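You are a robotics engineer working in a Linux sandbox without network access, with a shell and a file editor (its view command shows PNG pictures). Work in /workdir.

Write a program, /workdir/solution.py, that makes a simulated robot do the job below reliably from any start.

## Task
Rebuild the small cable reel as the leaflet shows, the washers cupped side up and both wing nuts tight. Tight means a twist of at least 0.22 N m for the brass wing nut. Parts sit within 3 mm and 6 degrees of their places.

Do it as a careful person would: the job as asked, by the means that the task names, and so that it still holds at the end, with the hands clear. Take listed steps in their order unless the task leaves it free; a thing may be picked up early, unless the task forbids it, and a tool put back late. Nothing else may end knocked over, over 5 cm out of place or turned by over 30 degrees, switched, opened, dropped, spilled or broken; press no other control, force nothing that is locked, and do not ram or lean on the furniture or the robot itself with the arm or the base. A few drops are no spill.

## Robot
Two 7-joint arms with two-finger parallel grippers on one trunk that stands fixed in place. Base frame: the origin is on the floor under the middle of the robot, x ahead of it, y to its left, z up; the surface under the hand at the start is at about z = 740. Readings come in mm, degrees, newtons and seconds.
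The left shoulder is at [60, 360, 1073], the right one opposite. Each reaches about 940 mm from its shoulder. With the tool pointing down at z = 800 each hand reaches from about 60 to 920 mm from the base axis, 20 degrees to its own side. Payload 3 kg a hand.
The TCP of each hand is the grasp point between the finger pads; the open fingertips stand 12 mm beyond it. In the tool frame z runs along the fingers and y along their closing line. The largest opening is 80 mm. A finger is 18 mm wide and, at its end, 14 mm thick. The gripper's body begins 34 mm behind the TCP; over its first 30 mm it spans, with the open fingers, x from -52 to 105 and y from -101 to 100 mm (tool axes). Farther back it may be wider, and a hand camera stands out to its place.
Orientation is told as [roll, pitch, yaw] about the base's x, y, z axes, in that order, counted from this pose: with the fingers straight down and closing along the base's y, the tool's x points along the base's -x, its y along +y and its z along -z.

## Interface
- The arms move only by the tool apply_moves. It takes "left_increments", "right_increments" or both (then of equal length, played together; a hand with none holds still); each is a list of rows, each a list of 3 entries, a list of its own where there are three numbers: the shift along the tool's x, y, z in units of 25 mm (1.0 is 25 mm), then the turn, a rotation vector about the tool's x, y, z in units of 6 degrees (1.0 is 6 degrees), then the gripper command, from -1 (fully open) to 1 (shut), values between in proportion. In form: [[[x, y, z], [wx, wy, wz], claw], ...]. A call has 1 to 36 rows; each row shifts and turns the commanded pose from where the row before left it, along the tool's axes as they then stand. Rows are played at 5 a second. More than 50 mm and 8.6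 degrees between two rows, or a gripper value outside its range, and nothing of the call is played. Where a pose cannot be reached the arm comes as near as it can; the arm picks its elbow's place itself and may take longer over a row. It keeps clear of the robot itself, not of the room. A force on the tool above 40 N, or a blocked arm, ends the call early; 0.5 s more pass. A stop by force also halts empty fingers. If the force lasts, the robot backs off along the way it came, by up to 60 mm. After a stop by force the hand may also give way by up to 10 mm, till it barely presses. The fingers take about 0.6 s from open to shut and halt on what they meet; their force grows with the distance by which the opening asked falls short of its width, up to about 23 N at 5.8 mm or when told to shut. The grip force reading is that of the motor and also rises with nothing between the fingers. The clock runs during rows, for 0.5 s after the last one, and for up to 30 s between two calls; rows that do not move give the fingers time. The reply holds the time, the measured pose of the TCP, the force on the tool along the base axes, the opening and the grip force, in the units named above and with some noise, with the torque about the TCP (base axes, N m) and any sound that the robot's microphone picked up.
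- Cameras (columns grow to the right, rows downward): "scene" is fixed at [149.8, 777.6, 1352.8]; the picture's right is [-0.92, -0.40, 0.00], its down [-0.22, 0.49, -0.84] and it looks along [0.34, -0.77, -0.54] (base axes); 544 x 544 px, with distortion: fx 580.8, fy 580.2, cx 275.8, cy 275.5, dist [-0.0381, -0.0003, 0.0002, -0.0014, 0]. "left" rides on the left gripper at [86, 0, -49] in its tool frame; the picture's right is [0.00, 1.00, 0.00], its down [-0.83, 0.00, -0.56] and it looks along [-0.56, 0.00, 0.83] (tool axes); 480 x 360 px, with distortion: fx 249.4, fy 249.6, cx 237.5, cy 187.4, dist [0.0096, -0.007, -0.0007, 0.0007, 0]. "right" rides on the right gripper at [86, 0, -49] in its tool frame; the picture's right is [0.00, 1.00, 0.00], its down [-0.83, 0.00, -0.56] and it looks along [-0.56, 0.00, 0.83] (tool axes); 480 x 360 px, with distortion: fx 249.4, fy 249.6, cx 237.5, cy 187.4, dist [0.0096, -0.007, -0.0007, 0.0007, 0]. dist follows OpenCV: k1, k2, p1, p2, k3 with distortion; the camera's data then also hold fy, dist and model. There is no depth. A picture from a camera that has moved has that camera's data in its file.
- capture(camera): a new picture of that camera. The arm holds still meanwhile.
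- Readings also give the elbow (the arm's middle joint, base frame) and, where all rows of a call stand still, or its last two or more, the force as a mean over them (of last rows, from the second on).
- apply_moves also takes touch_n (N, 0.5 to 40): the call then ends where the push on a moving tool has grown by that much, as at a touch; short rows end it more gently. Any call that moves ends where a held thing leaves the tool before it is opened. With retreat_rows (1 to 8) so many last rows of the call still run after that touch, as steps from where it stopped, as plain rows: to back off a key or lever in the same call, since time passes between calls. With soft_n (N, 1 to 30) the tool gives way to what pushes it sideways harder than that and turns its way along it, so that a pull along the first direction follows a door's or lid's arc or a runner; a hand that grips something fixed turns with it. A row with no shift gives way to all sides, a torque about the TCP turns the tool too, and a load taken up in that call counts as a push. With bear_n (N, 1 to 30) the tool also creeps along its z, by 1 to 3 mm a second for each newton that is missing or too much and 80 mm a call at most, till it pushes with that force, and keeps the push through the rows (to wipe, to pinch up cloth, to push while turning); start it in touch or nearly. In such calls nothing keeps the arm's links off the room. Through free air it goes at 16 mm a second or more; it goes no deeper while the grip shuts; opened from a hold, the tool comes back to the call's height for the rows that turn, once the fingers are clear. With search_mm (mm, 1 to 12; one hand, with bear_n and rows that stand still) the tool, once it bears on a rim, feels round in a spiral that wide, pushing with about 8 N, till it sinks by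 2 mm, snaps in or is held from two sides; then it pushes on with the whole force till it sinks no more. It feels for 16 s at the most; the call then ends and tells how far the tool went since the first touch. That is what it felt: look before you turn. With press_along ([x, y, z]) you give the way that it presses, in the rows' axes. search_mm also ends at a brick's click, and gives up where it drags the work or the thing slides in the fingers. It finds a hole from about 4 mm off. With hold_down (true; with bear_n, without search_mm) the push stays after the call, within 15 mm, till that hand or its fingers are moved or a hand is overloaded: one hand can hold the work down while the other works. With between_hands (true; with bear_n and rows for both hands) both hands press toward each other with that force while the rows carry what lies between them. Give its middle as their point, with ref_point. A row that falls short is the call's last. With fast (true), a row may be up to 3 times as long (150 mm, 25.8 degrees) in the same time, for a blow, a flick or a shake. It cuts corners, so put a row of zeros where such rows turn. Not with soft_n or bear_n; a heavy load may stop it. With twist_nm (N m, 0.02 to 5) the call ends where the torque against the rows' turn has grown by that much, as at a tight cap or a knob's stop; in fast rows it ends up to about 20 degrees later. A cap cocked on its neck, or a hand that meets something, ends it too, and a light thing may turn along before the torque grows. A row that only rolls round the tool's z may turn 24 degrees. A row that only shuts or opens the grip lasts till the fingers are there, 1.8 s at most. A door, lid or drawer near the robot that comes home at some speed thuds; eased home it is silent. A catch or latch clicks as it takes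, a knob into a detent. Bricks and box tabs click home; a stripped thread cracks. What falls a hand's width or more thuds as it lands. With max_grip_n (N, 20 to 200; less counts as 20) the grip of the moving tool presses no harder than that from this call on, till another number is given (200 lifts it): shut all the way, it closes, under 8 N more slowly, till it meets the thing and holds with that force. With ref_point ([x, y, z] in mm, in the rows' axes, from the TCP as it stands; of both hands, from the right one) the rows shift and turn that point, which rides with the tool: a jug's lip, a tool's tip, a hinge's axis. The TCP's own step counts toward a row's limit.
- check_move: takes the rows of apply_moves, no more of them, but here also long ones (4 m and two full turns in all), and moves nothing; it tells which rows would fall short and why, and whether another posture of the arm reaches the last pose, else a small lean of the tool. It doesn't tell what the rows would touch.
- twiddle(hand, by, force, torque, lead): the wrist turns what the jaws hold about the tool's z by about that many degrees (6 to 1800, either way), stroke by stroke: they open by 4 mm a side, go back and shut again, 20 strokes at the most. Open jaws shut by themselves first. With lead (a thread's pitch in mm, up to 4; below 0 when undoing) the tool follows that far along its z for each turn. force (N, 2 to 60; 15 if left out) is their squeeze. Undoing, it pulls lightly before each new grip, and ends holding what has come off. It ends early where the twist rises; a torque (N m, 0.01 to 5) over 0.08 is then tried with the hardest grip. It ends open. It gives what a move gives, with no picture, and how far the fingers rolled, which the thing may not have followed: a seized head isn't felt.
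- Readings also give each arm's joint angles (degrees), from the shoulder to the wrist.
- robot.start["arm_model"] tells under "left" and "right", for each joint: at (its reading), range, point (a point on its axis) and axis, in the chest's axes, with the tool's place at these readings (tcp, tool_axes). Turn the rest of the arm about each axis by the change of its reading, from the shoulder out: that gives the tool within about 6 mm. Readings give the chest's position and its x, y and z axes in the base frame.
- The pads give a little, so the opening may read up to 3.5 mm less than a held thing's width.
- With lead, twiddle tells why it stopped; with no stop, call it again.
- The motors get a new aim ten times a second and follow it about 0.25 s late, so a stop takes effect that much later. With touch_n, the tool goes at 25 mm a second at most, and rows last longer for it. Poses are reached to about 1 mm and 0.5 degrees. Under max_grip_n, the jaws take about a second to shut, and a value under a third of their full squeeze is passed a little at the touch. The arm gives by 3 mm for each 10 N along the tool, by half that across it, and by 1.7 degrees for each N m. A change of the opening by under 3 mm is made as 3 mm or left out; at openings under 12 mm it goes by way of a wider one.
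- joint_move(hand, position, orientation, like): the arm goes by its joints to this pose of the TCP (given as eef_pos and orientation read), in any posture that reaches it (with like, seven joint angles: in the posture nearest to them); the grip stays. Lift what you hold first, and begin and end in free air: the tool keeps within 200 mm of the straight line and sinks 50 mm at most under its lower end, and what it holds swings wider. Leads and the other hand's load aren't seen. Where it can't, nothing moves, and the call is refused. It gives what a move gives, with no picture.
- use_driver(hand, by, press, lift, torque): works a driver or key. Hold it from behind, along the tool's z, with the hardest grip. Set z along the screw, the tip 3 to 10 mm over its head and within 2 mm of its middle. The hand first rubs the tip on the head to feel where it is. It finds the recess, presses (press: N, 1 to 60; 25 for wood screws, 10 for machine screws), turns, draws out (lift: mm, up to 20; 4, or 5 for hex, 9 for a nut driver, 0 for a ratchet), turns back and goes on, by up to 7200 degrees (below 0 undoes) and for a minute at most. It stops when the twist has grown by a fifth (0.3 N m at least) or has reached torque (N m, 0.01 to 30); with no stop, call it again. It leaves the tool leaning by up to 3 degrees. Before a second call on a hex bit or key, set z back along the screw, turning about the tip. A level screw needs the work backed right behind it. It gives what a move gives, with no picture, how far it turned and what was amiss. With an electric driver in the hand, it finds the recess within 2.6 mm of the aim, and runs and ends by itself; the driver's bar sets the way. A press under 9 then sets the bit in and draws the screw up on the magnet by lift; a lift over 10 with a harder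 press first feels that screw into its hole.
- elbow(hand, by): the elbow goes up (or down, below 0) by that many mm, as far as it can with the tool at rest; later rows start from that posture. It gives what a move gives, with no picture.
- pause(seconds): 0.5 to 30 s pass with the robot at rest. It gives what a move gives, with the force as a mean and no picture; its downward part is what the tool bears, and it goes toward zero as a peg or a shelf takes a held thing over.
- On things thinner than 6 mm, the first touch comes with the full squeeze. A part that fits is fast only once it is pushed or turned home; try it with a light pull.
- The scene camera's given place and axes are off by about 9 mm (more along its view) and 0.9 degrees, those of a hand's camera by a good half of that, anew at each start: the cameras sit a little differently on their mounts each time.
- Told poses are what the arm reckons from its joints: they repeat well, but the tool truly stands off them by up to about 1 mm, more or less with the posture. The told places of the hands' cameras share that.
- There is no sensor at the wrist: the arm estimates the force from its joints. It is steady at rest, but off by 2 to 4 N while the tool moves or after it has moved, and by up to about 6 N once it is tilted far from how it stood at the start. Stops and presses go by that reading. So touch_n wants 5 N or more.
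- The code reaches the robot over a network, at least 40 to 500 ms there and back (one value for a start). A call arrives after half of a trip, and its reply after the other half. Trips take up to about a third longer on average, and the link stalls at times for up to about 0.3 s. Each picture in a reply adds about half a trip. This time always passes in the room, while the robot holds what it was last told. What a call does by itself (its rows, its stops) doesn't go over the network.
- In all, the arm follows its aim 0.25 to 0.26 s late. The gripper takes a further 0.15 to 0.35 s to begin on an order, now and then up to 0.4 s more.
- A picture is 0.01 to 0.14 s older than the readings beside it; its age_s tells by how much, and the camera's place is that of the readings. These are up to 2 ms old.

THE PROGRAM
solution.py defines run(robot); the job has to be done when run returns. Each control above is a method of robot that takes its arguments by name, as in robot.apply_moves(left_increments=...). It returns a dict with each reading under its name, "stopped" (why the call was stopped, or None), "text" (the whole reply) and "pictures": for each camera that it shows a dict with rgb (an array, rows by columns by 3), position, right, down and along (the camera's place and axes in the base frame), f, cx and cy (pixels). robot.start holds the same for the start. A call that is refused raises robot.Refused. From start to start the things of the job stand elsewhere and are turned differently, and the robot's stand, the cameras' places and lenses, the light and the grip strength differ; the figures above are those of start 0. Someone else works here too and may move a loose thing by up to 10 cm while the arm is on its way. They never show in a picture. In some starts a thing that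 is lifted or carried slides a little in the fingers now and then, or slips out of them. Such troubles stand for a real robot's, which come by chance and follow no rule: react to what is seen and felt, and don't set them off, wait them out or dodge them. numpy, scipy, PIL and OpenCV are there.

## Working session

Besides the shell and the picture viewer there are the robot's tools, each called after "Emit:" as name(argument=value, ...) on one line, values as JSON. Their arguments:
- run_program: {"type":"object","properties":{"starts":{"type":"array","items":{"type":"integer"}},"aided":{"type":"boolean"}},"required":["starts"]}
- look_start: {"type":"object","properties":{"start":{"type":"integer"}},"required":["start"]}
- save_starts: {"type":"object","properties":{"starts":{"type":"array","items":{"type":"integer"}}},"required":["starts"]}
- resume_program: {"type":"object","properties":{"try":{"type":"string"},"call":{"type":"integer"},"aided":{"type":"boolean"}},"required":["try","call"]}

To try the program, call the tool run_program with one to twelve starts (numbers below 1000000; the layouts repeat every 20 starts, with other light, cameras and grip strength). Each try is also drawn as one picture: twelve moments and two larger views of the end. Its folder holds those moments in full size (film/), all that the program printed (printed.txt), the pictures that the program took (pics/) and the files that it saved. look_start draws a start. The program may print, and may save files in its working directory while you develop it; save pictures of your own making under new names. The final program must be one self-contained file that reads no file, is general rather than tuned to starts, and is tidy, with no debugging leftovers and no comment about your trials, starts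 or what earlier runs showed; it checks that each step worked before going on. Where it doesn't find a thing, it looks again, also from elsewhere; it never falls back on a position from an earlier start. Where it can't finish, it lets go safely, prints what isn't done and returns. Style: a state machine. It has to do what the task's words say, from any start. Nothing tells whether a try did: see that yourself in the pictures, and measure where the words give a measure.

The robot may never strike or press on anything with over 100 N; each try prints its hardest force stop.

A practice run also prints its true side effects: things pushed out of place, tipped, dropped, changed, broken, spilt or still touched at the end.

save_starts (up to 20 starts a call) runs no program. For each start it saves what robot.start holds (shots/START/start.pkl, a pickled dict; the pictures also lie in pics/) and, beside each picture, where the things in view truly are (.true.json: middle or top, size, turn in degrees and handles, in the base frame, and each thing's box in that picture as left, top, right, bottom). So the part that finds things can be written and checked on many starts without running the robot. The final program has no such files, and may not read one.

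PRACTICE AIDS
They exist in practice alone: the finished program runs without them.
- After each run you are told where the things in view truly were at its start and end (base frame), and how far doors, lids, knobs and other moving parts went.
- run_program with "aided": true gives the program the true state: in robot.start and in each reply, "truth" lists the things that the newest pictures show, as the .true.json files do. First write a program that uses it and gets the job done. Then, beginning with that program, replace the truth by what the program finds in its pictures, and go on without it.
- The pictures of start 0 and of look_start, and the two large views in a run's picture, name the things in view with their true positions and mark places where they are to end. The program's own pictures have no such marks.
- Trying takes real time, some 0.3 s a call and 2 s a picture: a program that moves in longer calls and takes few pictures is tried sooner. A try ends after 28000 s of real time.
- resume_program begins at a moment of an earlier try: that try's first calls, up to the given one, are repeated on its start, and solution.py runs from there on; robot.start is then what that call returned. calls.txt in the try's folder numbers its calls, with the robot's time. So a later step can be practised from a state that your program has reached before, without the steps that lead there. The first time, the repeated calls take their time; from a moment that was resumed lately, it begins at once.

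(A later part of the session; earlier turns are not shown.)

```bash
cd /workdir && cat src/d_job.py src/e_staves.py src/f_top.py
```

```text
# ---------------------------------------------------------------- the job

BASE_FACE = TABLE + BASE_HEIGHT
BOARD_FACE = TABLE + BOARD_HEIGHT
LOOSE_FACE = TABLE + STAND_HEIGHT + FLANGE_THICKNESS
REEL_HEIGHT = STAVE_BODY + FLANGE_THICKNESS
STAVE_LIFT = BOLT_LENGTH + TENON_LENGTH + 18.0
CLEAR_HEIGHT = BASE_FACE + BOLT_LENGTH + 45.0
TOP_TRAVEL = BASE_FACE + BOLT_LENGTH + FLANGE_THICKNESS + 20.0
NUT_SEAT = BOLT_LENGTH - 15.0
RIM_REACH = math.sqrt(FLANGE_RADIUS ** 2 - 40.0 ** 2)
PRESS_DEPTH, LEAST_PRESS = 7.0, 15.0
PITCH, FIRM_TWIST = 1.25, 0.40
CAMERA_FREEDOM = (6, 6, 6, 1, 1, 1)
REST = {"left": Pose((420, 340, 1030), TOOL_DOWN), "right": Pose((420, -330, 1030), TOOL_DOWN)}
LOOKOUTS = {"left": [(550, 170), (600, 0), (550, 330), (720, 150), (420, 50)],
            "right": [(550, -270), (700, -270), (430, -300), (550, -100)]}
RACK_LOOKOUTS = [(550, 300), (700, 280), (430, 280), (550, 420), (550, 170)]
SEARCH = [np.zeros(3)] + [radius * toward(angle) for radius, step in ((0.9, 90), (1.7, 45)) for angle in range(0, 360, step)]


def between(a, b):
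    return Pose((a.pos + b.pos) / 2, yaw=a.yaw + wrap(b.yaw - a.yaw) / 2)


def rim_grip(direction, lean, sink):
    """The pose, on a flange, of an open hand whose fingers lie against the rim and reach that far under it."""
    axes = tool_axes((0, -lean, direction + 180))
    return Pose(RIM_REACH * toward(direction) - FLANGE_THICKNESS * UP - axes @ (-FINGER_WIDTH / 2, 0, FINGERTIP - sink), axes)


class Job:
    """The state machine: each state is a method that gives the name of the next one."""

    def __init__(self, robot):
        self.link = Link(robot)
        self.left, self.right = Hand(self.link, "left"), Hand(self.link, "right")
        self.base = self.top = self.rack = self.tray = self.stand = self.pair = None
        self.stock, self.filled, self.top_on = [], [], False
        self.washers_on, self.nuts_on, self.nuts_tight = [], [], []
        self.held = self.errand = None
        self.width, self.place, self.beside, self.idle_twists = 0.0, None, [], []

    # ------------------------------------------------------------ shared means

    def lookouts(self, hand, first=None):
        for x, y in ([] if first is None else [first[:2]]) + LOOKOUTS[hand.side]:
            yield hand.look_at(vec(x, y, TABLE), 436, 0, 20)

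    def rest(self, hand):
        hand.travel(REST[hand.side], CLEAR_HEIGHT + 60)

    def relief(self, *others):
        solids = [disc(self.base.pos, FLANGE_RADIUS + 1), *others]
        solids += [disc(self.reel.pos if self.top_on else self.top.pos, FLANGE_RADIUS + 1)]
        solids += [disc(self.bolt_tip(k), 5.0) for k in (0, 1)]
        solids += [disc(self.bolt_tip(k) - 12 * UP, WASHER_RADIUS + 1) for k in self.washers_on]
        solids += [disc(self.bolt_tip(k) + 13 * UP, NUT_SPAN / 2 + 1) for k in self.nuts_on]
        staves = [slot_pose(self.base, k) for k in self.filled if not self.top_on] + [rack_poses(self.rack)[k] for k in self.stock]
        solids += [slab(stave, 7.5, 24.5, STAVE_BODY + TENON_LENGTH) for stave in staves]
        solids += [slab(self.rack, 151, 111)] + [slab(self.rack @ Pose((x, 0, 0)), 18, 103, RACK_HEIGHT) for x in (-60, 60)]
        if self.tray:
            solids += [slab(self.tray, 151.5, 111.5), disc(self.stand_top, STAND_RADIUS + 1.5)]
            solids += [disc(self.tray.out((PEG_ROW, y, PEG_HEIGHT)), 7.0) for y in PEG_PLACES]
        return Relief(solids)

    @property
    def reel(self):
        """Where the top flange belongs."""
        return self.base.raised(REEL_HEIGHT)

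    @property
    def stand_top(self):
        return self.tray.out((STAND_PLACE, 0, STAND_HEIGHT - BOARD_HEIGHT))

    def bolt_tip(self, number):
        return bolt_pose(self.base, number).pos + BOLT_LENGTH * UP

    def grip(self, hand, thing, width, errand):
        """Shuts the fingers on the thing; errand is the state that is to carry it on."""
        hand.open_to(0)
        if not width - 5.0 < hand.gap < width + 2.5:
            raise Trouble(f"the fingers are {hand.gap:.0f} mm apart, not {width:.0f} mm")
        self.held, self.width, self.errand = hand.tool.inverse() @ thing, width, errand

    def release(self, hand, extra=10.0):
        hand.open_to(self.width + extra)
        self.held = None

    def back_off(self, hand):
        """Lifts the hand clear; unless it still carries something, it opens first."""
        hand.play(hand.still(3))
        if self.held is None or hand.gap < 3.0:
            self.held = None
            hand.open_to(hand.gap + 14.0)
        hand.go(hand.aim.at(max(hand.pos[2], CLEAR_HEIGHT + 70.0)), step=15)

    def slip_over(self, hand, pose_at, above, below, spread=1.0):
        """Lowers the held thing from the one height to the other; where it meets an edge, tries beside that place."""
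        for offset in SEARCH:
            hand.steer(pose_at(above).shifted(spread * offset))
            hand.feel(pose_at(below).shifted(spread * offset), 1.5, 5.0)
            dbg("  off", hand.true_pos - pose_at(below).pos)
            if hand.gap < 3.0:
                raise Trouble("the part has left the fingers")
            if hand.true_pos[2] < pose_at(below).pos[2] + 2.0:
                return
            hand.go(hand.aim.at(pose_at(above).pos[2]))
        raise Trouble("the part does not slip into its place")

    def locate_reel(self, hand):
        """Finds the reel anew; gives a view of it from straight above."""
        rise = REEL_HEIGHT if self.top_on else 0.0
        slots = [k for k in range(6) if self.top_on or k not in self.filled]
        for distance in (330, 330, 440, 330):
            face = self.base.raised(rise)
            view = hand.look_at(face.pos, distance - rise / 2, hand.bearing(face.pos), 4, CLEAR_HEIGHT + 70)
            seen = find_flange(view, face, 260.0, slots)
            dbg("  reel located", seen and (seen.pos - face.pos, wrap(seen.yaw - face.yaw)))
            if seen:
                self.base = seen.at(self.base.pos[2])
                if norm(self.base.pos[:2] - face.pos[:2]) < 25.0:
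                    return view
        raise Trouble("the reel is not to be seen")

    # ------------------------------------------------------------ first look

    def calibrate(self, hand, flange, first_view, stations):
        """Corrects the place and the colours of the hand's camera, from several views of a flange."""
        bearing = hand.bearing(flange.pos)
        views = [first_view] + [hand.look_at(flange.pos, distance, bearing + yaw, slant) for yaw, slant, distance in stations]
        flange, share = fit(Flange(), views, flange, (20, 20, 10, 0, 0, 10), (14, 10, 6, 3, 2, 1.5), camera_freedom=CAMERA_FREEDOM)
        if share < 0.55:
            hand.camera_fix = np.zeros(6)
            raise Trouble(f"the views of the {hand.side} camera do not agree")
        ring = disc(flange.pos, 82.0)
        grey = np.array([np.median([views[-1].sample(views[-1].log[..., c], ring)]) for c in range(3)], np.float32)
        hand.colour_cast = hand.colour_cast + grey - grey.mean()
        return flange, views

    def locate_top(self):
        """The loose flange, on its stand or off it, and the view that shows it."""
        for view in self.lookouts(self.right, self.top and self.top.pos):
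            for height in (LOOSE_FACE, BOARD_FACE + FLANGE_THICKNESS):
                top = find_flange(view, Pose((600, -250, height)), 420.0)
                if top and top.pos[1] < (self.base.pos[1] if self.base else 0.0) - 120.0:
                    return top, view
        raise Trouble("the loose flange is not to be seen")

    def find_top(self):
        top, view = self.locate_top()
        top, views = self.calibrate(self.right, top, view, ((-30, 15, 240), (30, 42, 260), (140, 22, 230)))
        top = along_holes(views[1:], top)
        self.top, share = fit(Flange(holes=True), views, top, (20, 20, 10, 0, 0, 10), (2, 1.5), camera_freedom=CAMERA_FREEDOM)
        dbg("top", self.top.pos, self.top.yaw, share, self.right.camera_fix, self.right.colour_cast)
        self.stand = self.top
        self.rest(self.right)
        return "find_base"

    def find_base(self):
        for view in self.lookouts(self.left):
            base = find_flange(view, Pose((600, 50, BASE_FACE)), 420.0)
            if base and norm(base.pos - self.top.pos) > 150.0:
                break
        else:
            raise Trouble("the bolted flange is not to be seen")
        base, views = self.calibrate(self.left, base, view, ((-140, 22, 260), (-20, 42, 290), (30, 15, 270)))
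        base = along_bolts(views[1:], base)
        self.base, share = fit(Flange(), views, base, (20, 20, 10, 0, 0, 10), (2, 1.5), bolt_blocks(base), CAMERA_FREEDOM)
        dbg("base", self.base.pos, self.base.yaw, share, self.left.camera_fix)
        return "find_rack"

    # ------------------------------------------------------------ staves

    def find_rack(self):
        for x, y in ([self.rack.pos[:2]] if self.rack else []) + RACK_LOOKOUTS:
            middle = vec(x, y, self.base.pos[2] - BASE_HEIGHT + BOARD_HEIGHT)
            view = self.left.look_at(middle, 400, 0, 20)
            rack = find_board(view, middle, 300.0)
            if rack and rack.pos[1] > self.base.pos[1]:
                self.rack = rack
                self.stock = [k for k, place in enumerate(rack_poses(rack)) if is_taken(view, place)]
                dbg("rack", self.rack.pos, self.rack.yaw, self.stock, self.filled)
                return "take_stave" if len(self.stock) + len(self.filled) >= 6 else "find_stave"
        raise Trouble("the stave board is not to be seen")

    def check_staves(self):
        self.back_off(self.left)
        view = self.locate_reel(self.left)
        if self.held:
            return self.errand
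        self.filled = [k for k in range(6) if is_taken(view, slot_pose(self.base, k))]
        dbg("  filled", self.filled)
        return "take_top" if len(self.filled) == 6 else "find_rack"

    @property
    def next_slot(self):
        return slot_pose(self.base, min(set(range(6)) - set(self.filled)))

    def reel_blocks(self):
        return bolt_blocks(self.base) + [b for k in self.filled for b in stave_blocks(slot_pose(self.base, k))]

    def plan_stave(self, stave):
        """The stave's pose, turned as suits best, and the tool's pose on it."""
        plans = []
        for yaw, bother in ((180, 0), (0, 12)):
            for pitch in (0, -8, 8, -15, 15):
                place = (0, 0, STAVE_BODY + 15.0) if pitch else (4.5, 0, STAVE_BODY)
                grip = Pose(place, tool_axes((0, pitch, yaw)))
                for turned in (stave, stave.turned(180)):
                    ends = [end @ grip for end in (turned, self.next_slot)]
                    cost = bother + 1.5 * abs(pitch) + sum(self.left.strain(end, end.raised(STAVE_LIFT)) for end in ends)
                    plans.append((cost + 0.03 * abs(wrap((turned @ grip).yaw - 180)), turned, grip))
        return min(plans, key=lambda plan: plan[0])[1:]

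    def take_stave(self):
        hand, places = self.left, rack_poses(self.rack)
        number = min(self.stock, key=lambda k: norm(places[k].pos - self.base.pos))
        stave, grip = self.plan_stave(places[number])
        width = TENON_WIDTH if grip.pos[2] > STAVE_BODY + 5 else STAVE_WIDTH
        hand.set_gap(width + 9)
        hand.travel((stave @ grip).raised(50), CLEAR_HEIGHT)
        others = [b for k in self.stock if k != number for b in stave_blocks(places[k])]
        seen, share = fit(Stave(True), [hand.look()], stave, (3, 3, 0.7, 0, 0, 0.5), (8, 4, 2, 1.5), others)
        dbg("  stave seen", stave.into(seen.pos), round(wrap(seen.yaw - stave.yaw), 2), round(share, 2))
        if share < 0.45:
            raise Trouble("the stave is not where it was")
        hand.steer((seen @ grip).raised(26))
        if not hand.feel(seen @ grip, 5.0):
            raise Trouble("the fingers met something beside the stave")
        self.grip(hand, seen, width, "set_stave")
        self.stock.remove(number)
        hand.go(hand.aim.raised(16), step=8)
        return "set_stave"

    def sight_base(self, view):
        model = Flange([k for k in range(6) if k not in self.filled])
        base, share = fit(model, [view], self.base, (6, 6, 0.5, 0, 0, 4), (5, 3, 2, 1.5), self.reel_blocks() + stave_blocks(view.tool @ self.held))
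        dbg("  base seen", base.pos - self.base.pos, round(base.yaw - self.base.yaw, 2), round(share, 2))
        if share < 0.5:
            raise Trouble("the reel is not where it was")
        self.base = base

    def sight_held_stave(self, view):
        stave, share = fit(Stave(False), [view], view.tool @ self.held, (0.5, 0.5, 4, 0.2, 0.3, 0.2), (8, 4, 2, 1.5), self.reel_blocks())
        held = view.tool.inverse() @ stave
        dbg("  held seen", self.held.into(held.pos), rotvec_of(self.held.axes.T @ held.axes), round(share, 2))
        if share > 0.3:
            self.held = held

    def set_stave(self):
        hand, number = self.left, min(set(range(6)) - set(self.filled))

        def seat(rise):
            return self.next_slot.raised(rise) @ self.held.inverse()

        hand.travel(seat(STAVE_LIFT), seat(STAVE_LIFT).pos[2])
        for rise in (TENON_LENGTH + 14, TENON_LENGTH + 7):
            view = hand.look()
            self.sight_base(view)
            self.sight_held_stave(view)
            hand.go(seat(0).at(hand.pos[2]), seat(rise), step=25)
        self.slip_over(hand, seat, TENON_LENGTH + 3.0, 3.0)
        hand.feel(seat(-3.0), 1.5, 8.0)
        dbg("  short", hand.true_pos[2] - seat(0).pos[2])
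        self.release(hand, 8.0)
        hand.go(hand.aim.raised(60), step=20)
        seen, share = fit(Stave(True), [hand.look()], self.next_slot, (2, 2, 3, 2, 2, 3), (4, 2, 1.5))
        dbg("  placed seen", self.next_slot.into(seen.pos), rotvec_of(self.next_slot.axes.T @ seen.axes), round(share, 2))
        if share < 0.4 or norm(seen.pos - self.next_slot.pos) > 4.0:
            raise Trouble("the stave does not stand in its slot")
        self.filled.append(number)
        return "take_stave" if self.stock and len(self.filled) < 6 else "check_staves"

    def find_stave(self):
        if self.stock:
            return "take_stave"
        raise Trouble("a stave is missing")

    # ------------------------------------------------------------ top flange

    def plan_top(self):
        """The hands' poses on the flange, and by how much it is turned against the bolted one."""
        def cost(hand, grip, seat):
            ends = [self.top @ grip, seat @ grip]
            lifted = [end.raised(TOP_TRAVEL - flange.pos[2]) for end, flange in zip(ends, (self.top, seat))]
            outline = ends[0].out([(105, 25, -40), (105, -25, -40), (35, 100, -40), (35, -100, -40), (35, 60, -40), (35, -60, -40)])
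            crowding = max(0.0, 92.0 - np.linalg.norm(outline[:, :2] - self.base.pos[:2], axis=1).min())
            swing = hand.angles_for(ends[1])[2] - hand.angles_for(ends[0])[2]
            wound = abs(swing - wrap(seat.yaw - self.top.yaw)) > 90
            return hand.strain(*ends, *lifted) + 6.0 * crowding + 1000.0 * wound

        def nearness(grips, flange):
            wrists = [(flange @ grip).out((0, 0, -WRIST_BEHIND))[:2] for grip in grips]
            return min(off_segment(wrists[0], SHOULDER["right"][:2], wrists[1]), off_segment(wrists[1], SHOULDER["left"][:2], wrists[0]))

        sink = 5.0 if self.top.pos[2] > LOOSE_FACE - 15.0 else -2.0
        plans = []
        for half_turn, direction in itertools.product((0, 180), range(0, 360, 5)):
            seat = self.reel.turned(half_turn)
            if not all(10 <= (flange.yaw + direction) % 360 <= 170 for flange in (self.top, seat)):
                continue
            choices = []
            for hand, side in ((self.left, 0), (self.right, 180)):
                grips = {lean: rim_grip(direction + side, lean, sink) for lean in (0, 8, 16, 24)}
                choices.append([(cost(hand, grip, seat) + abs(lean - 8), grip) for lean, grip in grips.items()])
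            for (left_cost, left), (right_cost, right) in itertools.product(*choices):
                near = min(nearness((left, right), flange) for flange in (self.top, seat))
                plans.append((left_cost + right_cost + 1.5 * max(0.0, 230.0 - near), (left, right), half_turn))
        best = min(plans, key=lambda plan: plan[0])
        dbg("  top plan", best[0], best[2], [heading((self.top @ g).pos - self.top.pos) for g in best[1]], [180 - g.tilt for g in best[1]])
        return best[1:]

    def sight_top(self, view, guess, freedom):
        top, share = fit(Flange(holes=True), [view], guess, freedom, (5, 3, 2, 1.5))
        dbg("  top seen", top.pos - guess.pos, rotvec_of(top.axes @ guess.axes.T), round(share, 2))
        if share < 0.5:
            raise Trouble("the top flange is not where it should be")
        return top

    def take_top(self):
        hands = (self.left, self.right)
        grips, half_turn = self.plan_top()
        pair = Pair(hands, grips, self.top.at(TOP_TRAVEL + 20), 12.0, half_turn)
        for hand, tool in zip(hands, pair.tools(pair.aim, pair.spread)):
            hand.set_gap(80)
            hand.travel(tool, tool.pos[2] + 30)
        self.top = between(*[self.sight_top(hand.look(), self.top, (6, 6, 1, 0, 0, 4)) for hand in hands])
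        self.pair = pair
        pair.go(self.top.at(pair.aim.pos[2]), self.top.raised(25), step=25)
        pair.go(pair.led(self.top), step=5, touch_n=8)
        pair.go(pair.led(self.top), spread=1.0, step=4)
        pair.go(pair.led(self.top), spread=-5.0, step=2)
        pair.go(pair.aim.raised(15), step=5)
        dbg("  squeeze", pair.squeeze)
        if pair.squeeze < 2.0:
            raise Trouble("the flange is not between the hands")
        return "set_top"

    def set_top(self):
        pair = self.pair

        def seat(rise):
            return self.reel.raised(rise).turned(pair.half_turn)

        tips = BOLT_LENGTH - STAVE_BODY
        pair.go(pair.aim.at(TOP_TRAVEL), seat(0).at(TOP_TRAVEL), seat(tips + 8))
        dbg("  squeeze", pair.squeeze)
        if pair.squeeze < 2.0:
            raise Trouble("the flange has left the hands")
        hidden = [block(pair.flange, (-100, -100, -13), (100, 100, 1))]
        sightings = [fit(Drum(), [hand.look()], self.base, (6, 6, 2, 0, 0, 4), (8, 5, 3, 2, 1.5), hidden) for hand in pair.hands]
        dbg("  base seen", [(base.pos - self.base.pos, round(base.yaw - self.base.yaw, 2), round(share, 2)) for base, share in sightings])
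        if min(share for _, share in sightings) < 0.4:
            raise Trouble("the reel is not where it was")
        self.base = between(*[base for base, _ in sightings]).at(self.base.pos[2])
        for offset in SEARCH:
            for rise in (tips + 4, tips + 3):
                pair.go(pair.led(seat(rise).shifted(offset)), step=4)
            pair.carry(pair.led(seat(tips - 7).shifted(offset)), step=2)
            dbg("  lag", pair.flange.pos - seat(tips - 7).pos, [hand.read("ft_force") for hand in pair.hands])
            if pair.flange.pos[2] < seat(tips - 4.5).pos[2]:
                break
            pair.go(pair.aim.raised(10), step=4)
        else:
            raise Trouble("the flange does not go over the bolts")
        pair.carry(pair.led(seat(14)), step=4)
        pair.carry(pair.led(seat(-2)), step=2)
        dbg("  lag", pair.flange.pos - seat(0).pos, [hand.read("ft_force") for hand in pair.hands])
        self.let_go_of_top()
        seen = [self.sight_top(hand.look(), seat(0), (3, 3, 3, 2, 2, 2)) for hand in pair.hands]
        if np.mean([top.pos[2] for top in seen]) > self.reel.pos[2] + 2.0:
            raise Trouble("the flange is not down on the staves")
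        self.top_on = True
        self.rest(self.left)
        return "find_washer"

    def let_go_of_top(self):
        pair, self.pair = self.pair, None
        pair.carry(pair.aim.raised(2), spread=12, step=3)
        pair.go(pair.aim.at(TOP_TRAVEL + 30), step=20)

    def check_top(self):
        pair = self.pair
        if pair and pair.squeeze > 2.0:
            pair.go(pair.aim.at(TOP_TRAVEL), self.top.at(TOP_TRAVEL), self.top.raised(12))
            pair.carry(pair.led(self.top.raised(-2)), step=2)
        if pair:
            self.let_go_of_top()
        for hand in (self.left, self.right):
            self.rest(hand)
        view = self.right.look_at(self.reel.pos, 280, self.right.bearing(self.reel.pos), 15)
        top = find_flange(view, self.reel.raised(5), 200.0)
        if top is None:
            top, view = self.locate_top()
            view = self.right.look_at(top.pos, 240, self.right.bearing(top.pos), 15)
            top = fit(Flange(), [view], top, (6, 6, 6, 0, 0, 4))[0]
        self.top = along_holes([view], top)
        dbg("  top located", self.top.pos - self.reel.pos, self.top.yaw)
        if norm(self.top.pos[:2] - self.base.pos[:2]) > FLANGE_RADIUS:
            self.rest(self.right)
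            return "check_staves"
        if self.top.pos[2] > self.reel.pos[2] + 2.0:
            return "take_top"
        self.top_on = True
        return "find_washer"
```

```bash
cd /workdir && cat src/g_washers.py src/h_nuts.py src/i_run.py
```

```text
    # ------------------------------------------------------------ washers

    def searching(self):
        """Views of the flange board, which is found anew, and then of the other places where a small part may lie."""
        hand = self.right
        middle = self.tray.out((-30, 0, 0)) if self.tray else at_height(self.stand.pos, BOARD_FACE) - (70, 0, 0)
        for distance in (330, 440):
            view = hand.look_at(middle, distance, hand.bearing(middle), 15, CLEAR_HEIGHT + 10)
            tray = find_board(view, middle, 260.0)
            if tray:
                stands = [(view.sample(view.brassiness, disc(side.out((STAND_PLACE, 0, 35)), 25)).mean(), side) for side in (tray, tray.turned(180))]
                self.tray = max(stands, key=lambda stand: stand[0])[1]
                break
        if self.tray is None:
            raise Trouble("the flange board is not to be seen")
        yield view
        for shift, yaw in (((0, -90, 0), 0), ((0, -90, 0), 70), ((140, -130, 0), 0), ((-90, -130, 0), 0), ((0, 110, 0), 40), ((60, -420, 0), 0)):
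            target = self.base.pos + shift
            yield hand.look_at(target, 360, hand.bearing(target) + yaw, 10, CLEAR_HEIGHT + 10)

    def is_on_bolt(self, point, numbers):
        return any(norm(point - self.bolt_tip(k) + 6 * UP) < 20.0 for k in numbers)

    def check_small_parts(self):
        self.back_off(self.right)
        view = self.locate_reel(self.right)
        if self.held:
            return self.errand
        self.nuts_on = [k for k in (0, 1) if is_brass(view, self.bolt_tip(k))]
        self.washers_on = [k for k in (0, 1) if k in self.nuts_on or self.has_washer(view, k)]
        dbg("  on", self.washers_on, self.nuts_on)
        return self.next_small_part()

    def next_small_part(self):
        if len(self.washers_on) < 2:
            return "find_washer"
        if set(self.nuts_on) - set(self.nuts_tight):
            return "run_down"
        return "find_nut" if len(self.nuts_on) < 2 else "tighten"

    def has_washer(self, view, number):
        place = Pose(self.bolt_tip(number) - 12 * UP)
        washer, share = fit(Washer(), [view], place, (2, 2, 2, 4, 4, 0), (5, 3, 2, 1.5), bolt_blocks(self.base))
        dbg("  washer placed", washer.pos - place.pos, washer.tilt, share)
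        return share > 0.55 and norm(washer.pos - place.pos) < 4.0

    def find_washer(self):
        for view in self.searching():
            levels = (BOARD_FACE + 8, self.stand_top[2] + 5, self.reel.pos[2] + 5)
            washers = [washer for z in levels for washer in find_washers(view, view.on_level(view.centre, z), 220.0)]
            washers = [washer for washer in washers if not self.is_on_bolt(washer.pos, self.washers_on)]
            dbg("  washers", [w.pos for w in washers])
            if washers:
                washers.sort(key=lambda washer: norm(washer.pos - self.base.pos))
                self.place, self.beside = washers[-1].pos, [disc(washer.pos, WASHER_RADIUS) for washer in washers[:-1]]
                return "take_washer"
        raise Trouble("no washer is to be seen")

    def washer_grip(self, washer):
        relief, width, easy = self.relief(*self.beside), 2 * WASHER_RADIUS, self.right.easy_yaw(washer.pos)
        grips = []
        for yaw in range(-135, 136, 15):
            tool = Pose(washer.pos + 4.0 * UP, tool_axes((0, 0, easy + yaw)))
            rise = max(0.0, -relief.room(tool, width, width + 10))
            grips.append((self.right.strain(tool) + 0.05 * abs(yaw) + 10.0 * rise, tool.raised(rise), rise))
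        cost, tool, rise = min(grips, key=lambda grip: grip[0])
        dbg("  washer grip", cost, rise, tool.yaw)
        if rise > 8.0:
            raise Trouble("there is no room to take the washer")
        return tool, rise > 0

    def take_washer(self):
        hand = self.right
        tool, _ = self.washer_grip(Pose(self.place))
        hand.set_gap(2 * WASHER_RADIUS + 10)
        hand.travel(tool.raised(40), CLEAR_HEIGHT)
        washer, share = fit(Washer(), [hand.look()], Pose(self.place), (5, 5, 5, 2, 2, 0), (12, 6, 3, 2, 1.5))
        dbg("  washer seen", washer.pos, washer.tilt, share)
        if share < 0.55:
            raise Trouble("the washer is not where it was")
        tool, grounded = self.washer_grip(washer)
        hand.go(tool.at(hand.pos[2]))
        hand.steer(tool.raised(14))
        hand.feel(tool.raised(-2.0 * grounded), 2.0, 5.0)
        self.grip(hand, washer, 2 * WASHER_RADIUS, "set_washer")
        hand.go(hand.aim.raised(25), step=10)
        return "set_washer"

    def sight_held_washer(self, view):
        washer, share = fit(Washer(), [view], view.tool @ self.held, (2, 2, 2, 4, 4, 0), (5, 3, 2, 1.5))
        held = view.tool.inverse() @ washer
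        dbg("  held washer", held.pos, held.axes[:, 2], share)
        if share > 0.5:
            self.held = held

    def sight_reel(self, view, blocks=()):
        blocks = [*blocks, *bolt_blocks(self.base), *[block(Pose(self.bolt_tip(k)), (-18, -18, -17), (18, 18, -11)) for k in self.washers_on]]
        seen, share = fit(Flange(), [view], self.reel, (6, 6, 1, 0, 0, 4), (14, 8, 4, 2, 1.5), blocks)
        dbg("  reel seen", seen.pos - self.reel.pos, wrap(seen.yaw - self.reel.yaw), share)
        if share < 0.55:
            raise Trouble("the reel is not where it was")
        self.base = seen.raised(-REEL_HEIGHT)

    def over_bolt(self, number, rise, yaw):
        """The tool pose that holds the thing level, its origin that far above the bolt's tip."""
        axes = tool_axes((0, 0, yaw))
        up = axes @ self.held.axes[:, 2]
        axes = spin(np.degrees(np.cross(up, UP))) @ axes
        return Pose(self.bolt_tip(number) + rise * UP - axes @ self.held.pos, axes)

    def set_washer(self):
        hand, number = self.right, min({0, 1} - set(self.washers_on))
        self.sight_held_washer(hand.look())
        yaw = hand.bearing(self.base.pos) + 15
        hand.travel(self.over_bolt(number, 40, yaw), CLEAR_HEIGHT)
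        view = hand.look()
        self.sight_held_washer(view)
        self.sight_reel(view, [block(view.tool @ self.held, (-19, -19, -5), (19, 19, 1))])
        hand.steer(self.over_bolt(number, 16, yaw))
        self.slip_over(hand, lambda rise: self.over_bolt(number, rise, yaw), 7.0, -7.0)
        self.release(hand)
        hand.go(hand.aim.raised(45), step=15)
        if not self.has_washer(hand.look(), number):
            raise Trouble("the washer does not lie round its bolt")
        self.washers_on.append(number)
        return self.next_small_part()

    # ------------------------------------------------------------ wing nuts

    def find_nut(self):
        for view in self.searching():
            relief = self.relief()
            places = [relief.hit(view, pixel, 8.0) for pixel, _ in brass_patches(view, 40)]
            places = [p for p in places if not self.is_on_bolt(p, self.nuts_on) and p[0] < self.base.pos[0] + 260.0]
            dbg("  nuts", places)
            if places:
                places.sort(key=lambda p: norm(p - self.stand_top))
                self.place, self.beside = places[0], [disc(p + 14 * UP, NUT_SPAN / 2) for p in places[1:]]
                return "take_nut"
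        raise Trouble("no wing nut is to be seen")

    def nut_grips(self, nut):
        """Ways to take the nut from above: cost, tool pose, width, how far the fingers reach past it, and the next state."""
        hand, relief = self.right, self.relief(*self.beside)
        tips = ((-NUT_SPAN / 2, 0, WING_TIP_HEIGHT), (NUT_SPAN / 2, 0, WING_TIP_HEIGHT))
        ways = [(tips, offset, roll, 2 * abs(offset) + 10 * (1 - roll)) for offset in (0, -4, 4) for roll in (1.0, 0.5, 0.0)]
        if nut.tilt > 30:
            ways += [(((0, 0, 0), (0, 0, 15.5)), 0, 0.0, 25)]
            ways += [(((side * 20.3, 0, 14.2), (side * 12.0, 0, 20.4)), 0, 0.0, 20) for side in (-1, 1)]
        for (ends, offset, roll, bother), flip in itertools.product(ways, (90, -90)):
            a, b = nut.out(ends)
            axes = tool_axes((0, 0, heading(b - a) + flip))
            along = (b - a) @ axes
            axes = axes @ turn(roll=np.clip(roll * math.degrees(math.atan(along[2] / along[1])), -35, 35))
            width, askew = np.abs((b - a) @ axes)[1:]
            deepest = Pose((a + b) / 2, axes) @ Pose((offset, 0, askew / 2 + 10.0 - FINGERTIP))
            depth = next((d for d in np.arange(10.0, 2.4, -0.5) if relief.room(deepest.backed(10.0 - d), width, width + 9) >= 0), None)
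            if depth is None:
                continue
            bore = nut.axes[:, 2] @ axes
            errand = "lay_nut"
            if ends is tips and -20 < math.degrees(math.atan2(bore[0], -bore[2])) < 103:
                errand = "set_nut" if nut.tilt < 12 else "stand_nut"
            tool = deepest.backed(10.0 - depth)
            cost = bother + 60 * (errand == "lay_nut") + 2 * askew - 6 * min(depth, 6.0) + hand.strain(tool)
            yield cost, tool, width, depth, errand

    def take_nut(self):
        hand, place = self.right, self.place
        height = max(place[2] + 70, hand.pos[2] if norm((hand.pos - place)[:2]) > 60 else 0)
        nut = find_nut([self.close_view(place, yaw) for yaw in (-45, 45)], place)
        cost, tool, width, depth, errand = min(self.nut_grips(nut), key=lambda grip: grip[0], default=[None] * 5)
        if tool is None:
            raise Trouble("there is no room to take the wing nut")
        dbg("  nut grip", cost, tool.pos, 180 - tool.tilt, width, depth, errand)
        hand.set_gap(width + 9)
        self.go_over(hand, tool.backed(32))
        seen, misfit = fit_nut([Silhouette(hand.look(), nut.out(NUT_MIDDLE), 10.0)], nut, (1, 1, 1, 2, 2, 2))
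        dbg("  nut seen", seen.pos - nut.pos, misfit)
        if misfit > 0.25:
            raise Trouble("the wing nut is not where it was")
        tool = tool.shifted(at_height(seen.out(NUT_MIDDLE) - nut.out(NUT_MIDDLE), 0))
        hand.steer(tool.backed(18))
        hand.steer(tool.backed(depth + 3))
        hand.feel(tool.backed(-1.0 if depth < 5 else 0.7), 2.0, 5.0)
        dbg("  down", hand.true_pos - tool.pos)
        self.grip(hand, seen, width, errand)
        hand.go(hand.aim.backed(10), hand.aim.backed(10).raised(15), step=10)
        return errand

    def go_over(self, hand, tool):
        """Goes to the pose at a height at which the hand clears what is on the way."""
        relief, start, end = self.relief(), hand.angles, hand.angles_for(tool)
        height = max(hand.pos[2], tool.pos[2])
        way = [Pose(at_height(hand.pos + part * (tool.pos - hand.pos), height), tool_axes(start + part * (end - start))) for part in np.linspace(0, 1, 25)]
        hand.travel(tool, height + max(0.0, 30.0 - min(relief.room(pose, hand.gap, 40.0) for pose in way)))

    def close_view(self, place, yaw):
        hand, relief = self.right, self.relief()
        tool = hand.viewpoint(place, 150, hand.easy_yaw(place) + yaw, 30)
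        while relief.room(tool, hand.gap) < 10.0:
            tool = tool.shifted(-10.0 * tool.axes @ CAMERA_AXIS)
        self.go_over(hand, tool)
        return hand.look()

    def sight_held_nut(self, view):
        guess = view.tool @ self.held
        nut, misfit = fit_nut([Silhouette(view, guess.out(NUT_MIDDLE), 15.0)], guess, (2, 2, 2, 8, 8, 8) if guess.tilt > 12 else (1, 1, 1, 1, 1, 1))
        self.held = view.tool.inverse() @ nut
        dbg("  held nut", self.held.pos, self.held.axes[:, 2], self.held.axes[:, 0], misfit)

    def put_on_stand(self, tool):
        hand, relief = self.right, self.relief()
        tool = tool.raised(-min(relief.above((tool @ self.held).out(np.vstack(NUT_PARTS))), relief.room(tool, hand.gap)))
        self.go_over(hand, Pose(tool.pos + 50 * UP, tool_axes((0, 0, hand.angles_for(tool)[2]))))
        hand.go(tool.raised(50), tool.raised(8), step=25)
        hand.steer(tool.raised(5))
        hand.feel(tool.raised(-2), 1.5, 5.0)
        dbg("  down", hand.true_pos - tool.pos)
        self.place = (hand.tool @ self.held).out(NUT_MIDDLE)
        self.release(hand, 12.0)
        hand.go(hand.aim.raised(55), step=15)
        return "take_nut"

    def lay_nut(self):
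        """Lays the nut on the stand with its lower wing over the edge, where the fingers get at the tips of both wings."""
        hand, relief = self.right, self.relief()
        self.sight_held_nut(hand.look())
        bore = TOOL_DOWN @ self.held.axes[:, 2]
        axes = spin(np.cross(bore, UP) / norm(np.cross(bore, UP)) * np.clip(-math.degrees(math.asin(bore[2])), -30, 30)) @ TOOL_DOWN
        plans = []
        for yaw in range(0, 360, 10):
            tool = Pose((0, 0, 0), turn(yaw=yaw) @ axes)
            nut = tool @ self.held
            wing = -np.sign(nut.axes[2, 0]) * nut.axes[:, 0]
            tool = tool.shifted(self.stand_top + (STAND_RADIUS - 12.5) * toward(heading(wing)) + 8 * UP - nut.out((0, 0, 14)))
            regrip = Pose(tool.pos, tool_axes((0, 0, heading(nut.axes[:, 2]) + 180)))
            plans.append((hand.strain(tool) + 2 * hand.strain(regrip) + sum(max(0.0, -5.0 - relief.room(pose, 50.0)) for pose in (tool, regrip)), tool))
        return self.put_on_stand(min(plans, key=lambda plan: plan[0])[1])

    def stand_nut(self):
        hand = self.right
        self.sight_held_nut(hand.look())
        bore = self.held.axes[:, 2]
        axes = tool_axes((0, min(76.0, math.degrees(math.atan2(bore[0], -bore[2]))), hand.bearing(self.stand_top) + 160))
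        return self.put_on_stand(Pose(self.stand_top + 10 * UP - axes @ self.held.out(NUT_MIDDLE), axes))

    def set_nut(self):
        hand, number = self.right, min({0, 1} - set(self.nuts_on))
        yaw = hand.easy_yaw(self.base.pos) + 15
        self.held = Pose(self.held.pos, [[0, 1, 0], [1, 0, 0], [0, 0, -1]])
        self.sight_held_nut(hand.look())
        hand.travel(self.over_bolt(number, 28, yaw), CLEAR_HEIGHT + 10)
        view = hand.look()
        self.sight_held_nut(view)
        self.sight_reel(view, [block(view.tool @ self.held, (-20, -9, -1), (20, 9, 22))])
        hand.steer(self.over_bolt(number, 12, yaw))
        self.slip_over(hand, lambda rise: self.over_bolt(number, rise, yaw), 3.0, -4.0)
        hand.feel(self.over_bolt(number, -9, yaw), 1.0, 5.0)
        dbg("  nut off", (hand.tool @ self.held).pos - self.bolt_tip(number))
        self.release(hand, 14.0)
        self.nuts_on.append(number)
        return "run_down"

    def sight_nut_on_bolt(self, number):
        """Where the nut is on its bolt, and which way its wings point."""
        hand, tip = self.right, self.bolt_tip(number)
        hand.set_gap(NUT_SPAN + 14)
        views = [self.close_view(tip, yaw) for yaw in (-40, 50)]
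        self.sight_reel(views[1])
        tip = self.bolt_tip(number)
        silhouettes = [Silhouette(view, tip, 20.0) for view in views]
        guess = min((Pose(tip - 11 * UP, yaw=yaw) for yaw in range(0, 180, 15)), key=lambda nut: nut_misfit(silhouettes, nut))
        nut, misfit = fit_nut(silhouettes, guess, (1, 1, 5, 1, 1, 20))
        dbg("  nut on bolt", nut.pos - tip, nut.tilt, nut.yaw, misfit)
        if misfit > 0.3 or norm((nut.pos - tip)[:2]) > 3.0:
            raise Trouble("the wing nut is not on its bolt")
        return Pose(at_height((tip + nut.pos) / 2, nut.pos[2]), yaw=nut.yaw)

    def clamp_nut(self, hand, foot, yaw):
        """Takes the nut by its barrel, so that the fingers' edges drive the wings, and bears down on it."""
        tool = Pose(foot + (FINGERTIP + 6.0) * UP, tool_axes((0, 0, yaw)))
        hand.go(tool)
        hand.steer(tool)
        hand.open_to(0)
        if abs(hand.gap - 14.5) > 3:
            raise Trouble("the fingers are not on the nut's barrel")
        self.bear_down(hand)

    def bear_down(self, hand):
        """Presses the reel on the table, so that it does not turn with the nut."""
        for _ in range(2):
            hand.play(hand.rows_to(at_height(hand.pos, hand.true_pos[2] - PRESS_DEPTH), count=2) + hand.still(2))
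            if hand.read("ft_force")[2] > LEAST_PRESS + 3.0:
                return

    def let_go_of_nut(self, hand):
        hand.play(hand.rows_to(at_height(hand.pos, hand.true_pos[2])) + hand.still(1))
        hand.open_to(NUT_SPAN + 14)

    def reel_swing(self, hand):
        """By how much the reel has turned since it was last sighted, as far as the hand at a nut can see."""
        view = hand.look()
        seen, share = fit(Flange(), [view], self.reel, (2, 2, 0.5, 0, 0, 6), (14, 8, 4, 2, 1.5), [block(self.reel, (-55, -21, 0), (55, 21, 24))])
        dbg("  swing", wrap(seen.yaw - self.reel.yaw), share)
        return wrap(seen.yaw - self.reel.yaw) if share > 0.5 else 0.0

    def twist_home(self, hand, end, idle):
        """Turns the nut on in short steps, no farther than to the end; True once it takes a firm twist."""
        twists, swing = [0.0, 0.0], self.reel_swing(hand)
        while hand.angles[2] > end + 1 and len(twists) < 12:
            hand.play(hand.rows_to(angles=hand.angles - (0, 0, min(5, hand.angles[2] - end)), count=2) + hand.still(2))
            twists.append(hand.read("torque")[2] - idle)
            dbg("  twist", twists[-1], hand.read("ft_force"))
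            reel_slips = self.reel_swing(hand) < swing - 2.5 and hand.read("ft_force")[2] > LEAST_PRESS
            if sorted(twists[-3:])[-2] >= FIRM_TWIST or (reel_slips and max(twists[-3:]) >= FIRM_TWIST - 0.1):
                return True
        return False

    def screw(self, number, strokes):
        """Turns the nut, half a turn at a time, till it is tight."""
        hand = self.right
        nut = self.sight_nut_on_bolt(number)
        seat = self.base.pos[2] + NUT_SEAT
        foot = at_height(nut.pos, max(nut.pos[2], seat))
        start = hand.easy_yaw(foot) + 70 + wrap(nut.yaw + 5 - hand.easy_yaw(foot) - 70, 180)
        self.go_over(hand, Pose(foot + 50 * UP, tool_axes((0, 0, start))))
        for stroke in range(strokes):
            self.clamp_nut(hand, foot, start)
            self.idle_twists.append(hand.read("torque")[2])
            tight, end = False, max(start - 180, hand.easy_yaw(foot) - 150)
            while not tight and hand.angles[2] > end + 1:
                pace = 15 if foot[2] > seat + 3.0 else 6
                if not hand.play(hand.rows_to(angles=(0, 0, end), count=math.ceil((hand.angles[2] - end) / pace)) + hand.still(2), twist_nm=0.35):
                    self.bear_down(hand)
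                    tight = self.twist_home(hand, end, np.mean(self.idle_twists))
            dbg("  stroke", stroke, hand.true_pos, hand.read("ft_force"), hand.read("torque")[2], hand.gap)
            self.let_go_of_nut(hand)
            if tight:
                hand.go(hand.aim.raised(45))
                return
            start, foot = end + 180, at_height(foot, max(foot[2] - PITCH / 2, seat))
        raise Trouble("the nut does not come down")

    def run_down(self):
        number = min(set(self.nuts_on) - set(self.nuts_tight))
        self.screw(number, 20)
        self.locate_reel(self.right)
        if self.sight_nut_on_bolt(number).pos[2] > self.base.pos[2] + NUT_SEAT + 2.5:
            raise Trouble("the nut binds above its washer")
        self.nuts_tight.append(number)
        return self.next_small_part()

    def tighten(self):
        """Tries the first nut again, since the second one has drawn the reel together."""
        self.screw(self.nuts_tight[0], 4)
        return "finish"

    def finish(self):
        self.rest(self.right)
        return None


AFTER_TROUBLE = {
    "find_top": ("find_top",),
    "find_base": ("find_base",),
    "check_staves": ("check_staves", "find_rack", "take_stave", "set_stave", "find_stave", "fetch_stave", "rack_stave", "lay_stave"),
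    "check_top": ("check_top", "take_top", "set_top"),
    "check_small_parts": ("check_small_parts", "find_washer", "take_washer", "set_washer", "flip_washer", "find_nut", "take_nut",
                          "lay_nut", "stand_nut", "set_nut", "run_down", "tighten", "finish"),
}
```

```bash
cd /workdir && for f in dev/build.sh dev/main.py dev/hooks.py dev/lg.sh dev/tl.sh dev/tv.py dev/vm.py dev/off.py; do echo "=== $f"; cat $f; done; ls dev
```

```text
=== dev/build.sh
#!/bin/bash
# usage: build.sh [stop_state] [state file] [extra dev file]
cd /workdir
{ cat src/*.py dev/hooks.py; echo "STOP_AT = '${1}'"; if [ -n "$2" ]; then echo "SAVED = $(cat $2)"; else echo "SAVED = None"; fi; cat dev/main.py; [ -n "$3" ] && cat $3; } > solution.py
python3 -m py_compile solution.py && echo built
=== dev/main.py
def run(robot):
    job, state = _make(robot, SAVED)
    state, troubles = START_AT or state or "find_top", 0
    while state and state != STOP_AT:
        _note(job, state)
        try:
            state = getattr(job, state)()
        except Trouble as t:
            dbg('TROUBLE', state, t); print('TROUBLE', state, _n[0], str(t)[:90])
            troubles += 1
            if troubles > MAX_TROUBLES: job.left.look(); job.right.look(); return
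            state = next(check for check, states in AFTER_TROUBLE.items() if state in states)
    _note(job, state); print('END', state)
    if state is None: job.right.look_at(job.reel.pos, 200, 0, 40); job.rest(job.right)
START_AT = None
MAX_TROUBLES = 4
=== dev/hooks.py

import pickle as _pk
_log = open('log.txt', 'w')
def dbg(*a):
    print(*[round(float(x), 2) if isinstance(x, float) else x for x in a], file=_log, flush=True)
np.set_printoptions(precision=2, suppress=True, linewidth=200)
_call = Link.call
_n = [0]
def _logged(self, name, **a):
    r = _call(self, name, **a)
    _n[0] += 1
    if name == 'capture':
        pic = dict(r['pictures'][a['camera']])
        rd = {k: v for k, v in self.reading.items() if k not in ('pictures', 'arm_model', 'text')}
        h = getattr(_job[0], a['camera'], None) if _job else None
        _pk.dump({'pic': pic, 'reading': rd, 'side': a['camera'], 'fix': h and h.camera_fix, 'cast': h and h.colour_cast, 'mount': h and (h.mount.pos, h.mount.axes)}, open(f'v{_n[0]:03d}.pkl', 'wb'))
        dbg(f'   #{_n[0]} capture {a["camera"]}')
        _watch(r)
    elif name != 'check_move':
        for s in ('left', 'right'):
            if f'{s}_increments' in a or a.get('hand') == s or name == 'pause':
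                g = lambda k: self.reading[f'{s}_{k}']
                opt = {k: (np.round(v, 1).tolist() if isinstance(v, list) else v) for k, v in a.items() if 'increments' not in k}
                dbg(f'   #{_n[0]} t{self.reading["clock"]} {name[:5]} {s[0]} n{len(a.get(s + "_increments", []))} p{g("eef_pos")} o{g("orientation")} F{g("ft_force")} T{g("torque")} g{g("finger_gap")}/{g("grasp_force")} j{[round(x) for x in g("joint angles")]} e{[round(x) for x in g("elbow")]}'.replace(', ', ','), opt or '')
        for l in r['text'].split('\n'):
            if not l.startswith(('left_', 'right_', 'clock', 'chest', 'left joints allow', 'right joints allow', 'truth')): dbg('      >>', l[:400])
    return r
Link.call = _logged
_job = []
_known = []
def _watch(r):
    for t in r.get('truth') or []:
        c = np.array(t['centre']); same = [k for k in _known if k[0] == t['name'] and norm(k[1] - c) < 6]
        if same: same[0][1] = c
        else:
            _known.append([t['name'], c])
            if _n[0] > 0 and (c[2] < 815 or 'leaf' in t['name']): dbg('   NEW', _n[0], t['name'], c, t['yaw'], t['tilt'])
def truth(link, name):
    return [t for t in link.reading['truth'] if name in t['name']]
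def _flat(x):
    if isinstance(x, Pose): return ('POSE', x.pos.tolist(), x.axes.tolist())
    if isinstance(x, np.ndarray): return ('ARR', x.tolist())
    if isinstance(x, (list, tuple)): return [_flat(y) for y in x]
    if isinstance(x, dict): return {k: _flat(y) for k, y in x.items()}
    if isinstance(x, (np.floating, np.integer, np.bool_)): return x.item()
    return x
def _unflat(x):
    if isinstance(x, tuple) and x[0] == 'POSE': return Pose(x[1], x[2])
    if isinstance(x, tuple) and x[0] == 'ARR': return np.array(x[1])
    if isinstance(x, list): return [_unflat(y) for y in x]
    if isinstance(x, dict): return {k: _unflat(y) for k, y in x.items()}
    return x
def _note(job, state):
    dbg('STATE', state, 'after call', _n[0])
    d = {k: v for k, v in job.__dict__.items() if k not in ('link', 'left', 'right', 'pair')}
    hs = {s: {k: v for k, v in getattr(job, s).__dict__.items() if k != 'link'} for s in ('left', 'right')}
    open(f'state{_n[0]:03d}.txt', 'w').write(repr(_flat({'state': state, 'job': d, 'hands': hs, 'n': _n[0]})))
def _make(robot, saved):
    if not saved:
        _watch(robot.start); job = Job(robot); _job.append(job); return job, None
    saved = _unflat(saved)
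    robot.start['pictures'] = {s: dict(position=[0, 0, 0], right=[1, 0, 0], down=[0, 1, 0], along=[0, 0, 1]) for s in ('left', 'right')}
    job = Job(robot); job.__dict__.update(saved['job'])
    for s in ('left', 'right'): getattr(job, s).__dict__.update(saved['hands'][s])
    _n[0] = saved['n']; _job.append(job)
    return job, saved['state']
=== dev/lg.sh
#!/bin/bash
# usage: lg.sh run  -> notes only
grep -vE "^   #" /workdir/runs/$1/log.txt | cut -c1-${2:-170}
=== dev/tl.sh
#!/bin/bash
# usage: tl.sh run n  -> last n lines, short
tail -${2:-20} /workdir/runs/$1/log.txt | grep -v " capture " | sed 's/ j\[[^]]*\] e\[[^]]*\]//; s/ t[0-9.]* apply / /; s/the commanded pose.*//; s/ T\[[^]]*\]//' | cut -c1-${3:-150}
=== dev/tv.py
import sys,glob,pickle
# usage: tv.py run first last name...
run,a,b=sys.argv[1],int(sys.argv[2]),int(sys.argv[3])
for f in sorted(glob.glob(f'/workdir/runs/{run}/v*.pkl'),key=lambda f:int(f.split('/v')[-1][:-4])):
    n=int(f.split('/v')[-1][:-4])
    if a<=n<=b:
        d=pickle.load(open(f,'rb')); r=d['reading']
        print(n,d['side'][0],r.get(d['side']+'_eef_pos'),' '.join(f"{t['name'].split()[0][:4]}{t['name'].split()[-1][:3]}{[int(x) for x in t['centre']]}/{int(t['yaw'])}/{t['tilt']}".replace(' ','') for t in r.get('truth',[]) if any(k in t['name'] for k in sys.argv[4:])))
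=== dev/vm.py
import sys,cv2,numpy as np,pickle
# usage: vm.py out cols scale v-files...   (pictures turned by 180 degrees)
out,cols,sc=sys.argv[1],int(sys.argv[2]),float(sys.argv[3])
ims=[]
for f in sys.argv[4:]:
    b=None
    if ':' in f: f,b=f.split(':')
    d=pickle.load(open(f,'rb')); im=d['pic']['rgb'][...,::-1]
    if d['side']!='scene': im=im[::-1,::-1]
    if b: x0,y0,x1,y1=map(int,b.split(',')); im=im[y0:y1,x0:x1]
    im=cv2.resize(im,None,fx=sc,fy=sc,interpolation=cv2.INTER_CUBIC if sc>1 else cv2.INTER_AREA)
    cv2.putText(im,'/'.join(f.split('/')[-2:])[:-4],(3,12),0,0.45,(0,0,255),1)
    ims.append(im)
h=max(i.shape[0] for i in ims);w=max(i.shape[1] for i in ims)
ims=[cv2.copyMakeBorder(i,0,h-i.shape[0],0,w-i.shape[1],0) for i in ims]
while len(ims)%cols: ims.append(ims[0]*0)
cv2.imwrite(out,np.vstack([np.hstack(ims[i:i+cols]) for i in range(0,len(ims),cols)]))
=== dev/off.py
import glob, pickle, json, re, sys, time, os
for _f in sorted(glob.glob('/workdir/src/*.py')): exec(compile(open(_f).read(), _f, 'exec'))
np.set_printoptions(precision=2, suppress=True, linewidth=200)
class FakeHand:
    def __init__(s, run, side):
        s.side = side; s.camera_fix = np.zeros(6); s.gap = 80; s.colour_cast = np.zeros(3, np.float32)
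        s.mount = Pose(CAMERA_PLACE, np.array([[0, 1, 0], [-.827, 0, -.562], [-.562, 0, .827]]).T)
        s.mount.axes = camera_pose(dict(position=[0,0,0], right=s.mount.axes[:,0], down=s.mount.axes[:,1], along=s.mount.axes[:,2])).axes
        s.mount.pos = vec(85.5, 0, -48.6)
_hands = {}
def lv(run, n):
    d = pickle.load(open(f'/workdir/runs/{run}/v{n:03d}.pkl', 'rb'))
    h = _hands.setdefault((run, d['side']), FakeHand(run, d['side'])); h.gap = d['reading'][d['side'] + '_finger_gap']
    if d.get('fix') is not None: h.camera_fix = d['fix'].copy(); h.mount = Pose(*d['mount'])
    if d.get("cast") is not None: h.colour_cast = d["cast"]
    h.true_pos = np.array(d['reading'][d['side'] + '_eef_pos'])
    v = View(d['pic'], h); v.reading = d['reading']; v.raw = d['pic']['rgb']; return v
def tr(start, name):
    return [t for t in json.load(open(f'/workdir/shots/{start % 20}/pics/000_scene.true.json'))['things'] if name in t['name']]
def draw(v, items, sc=2.0, crop=None):
    im = cv2.resize(v.raw[..., ::-1], None, fx=sc, fy=sc, interpolation=cv2.INTER_CUBIC)
    allq = []
    for model, pose, col in items:
        P = pose.out(model.outline(pose.into(v.camera.pos))[:, :3]) if hasattr(model, 'outline') else pose.out(model)
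        for q in v.project(P[v.sees(P)]):
            allq.append(q); cv2.circle(im, tuple(int(round(x)) for x in ((q + .5) * sc - .5) * 16), 12, col, -1, cv2.LINE_AA, 4)
    if crop and allq:
        c = (np.mean(allq, 0) * sc).astype(int); im = cv2.copyMakeBorder(im, crop, crop, crop, crop, 0)[c[1]:c[1] + 2 * crop, c[0]:c[0] + 2 * crop]
    return np.ascontiguousarray(im[::-1, ::-1])
def mont(ims, cols, out='/workdir/m.png'):
    h = max(i.shape[0] for i in ims); w = max(i.shape[1] for i in ims)
    ims = [cv2.copyMakeBorder(i, 0, h - i.shape[0], 0, w - i.shape[1], 0) for i in ims]
    while len(ims) % cols: ims.append(ims[0] * 0)
    cv2.imwrite(out, np.vstack([np.hstack(ims[i:i + cols]) for i in range(0, len(ims), cols)]))
RED, GRN = (0, 0, 255), (0, 255, 0)
base.py
build.sh
c1.py
c2.py
c3.py
c4.py
crop.py
e1.py
e2.py
e3.py
e4.py
g1.py
hooks.py
k.py
lg.sh
main.py
mont.py
n1.py
off.py
p1.py
r1.py
r2.py
s1.py
s2.py
s3.py
t1.py
t2.py
t3.py
t4.py
t5.py
tl.sh
tv.py
vis.py
vm.py
w1.py
x.py
```

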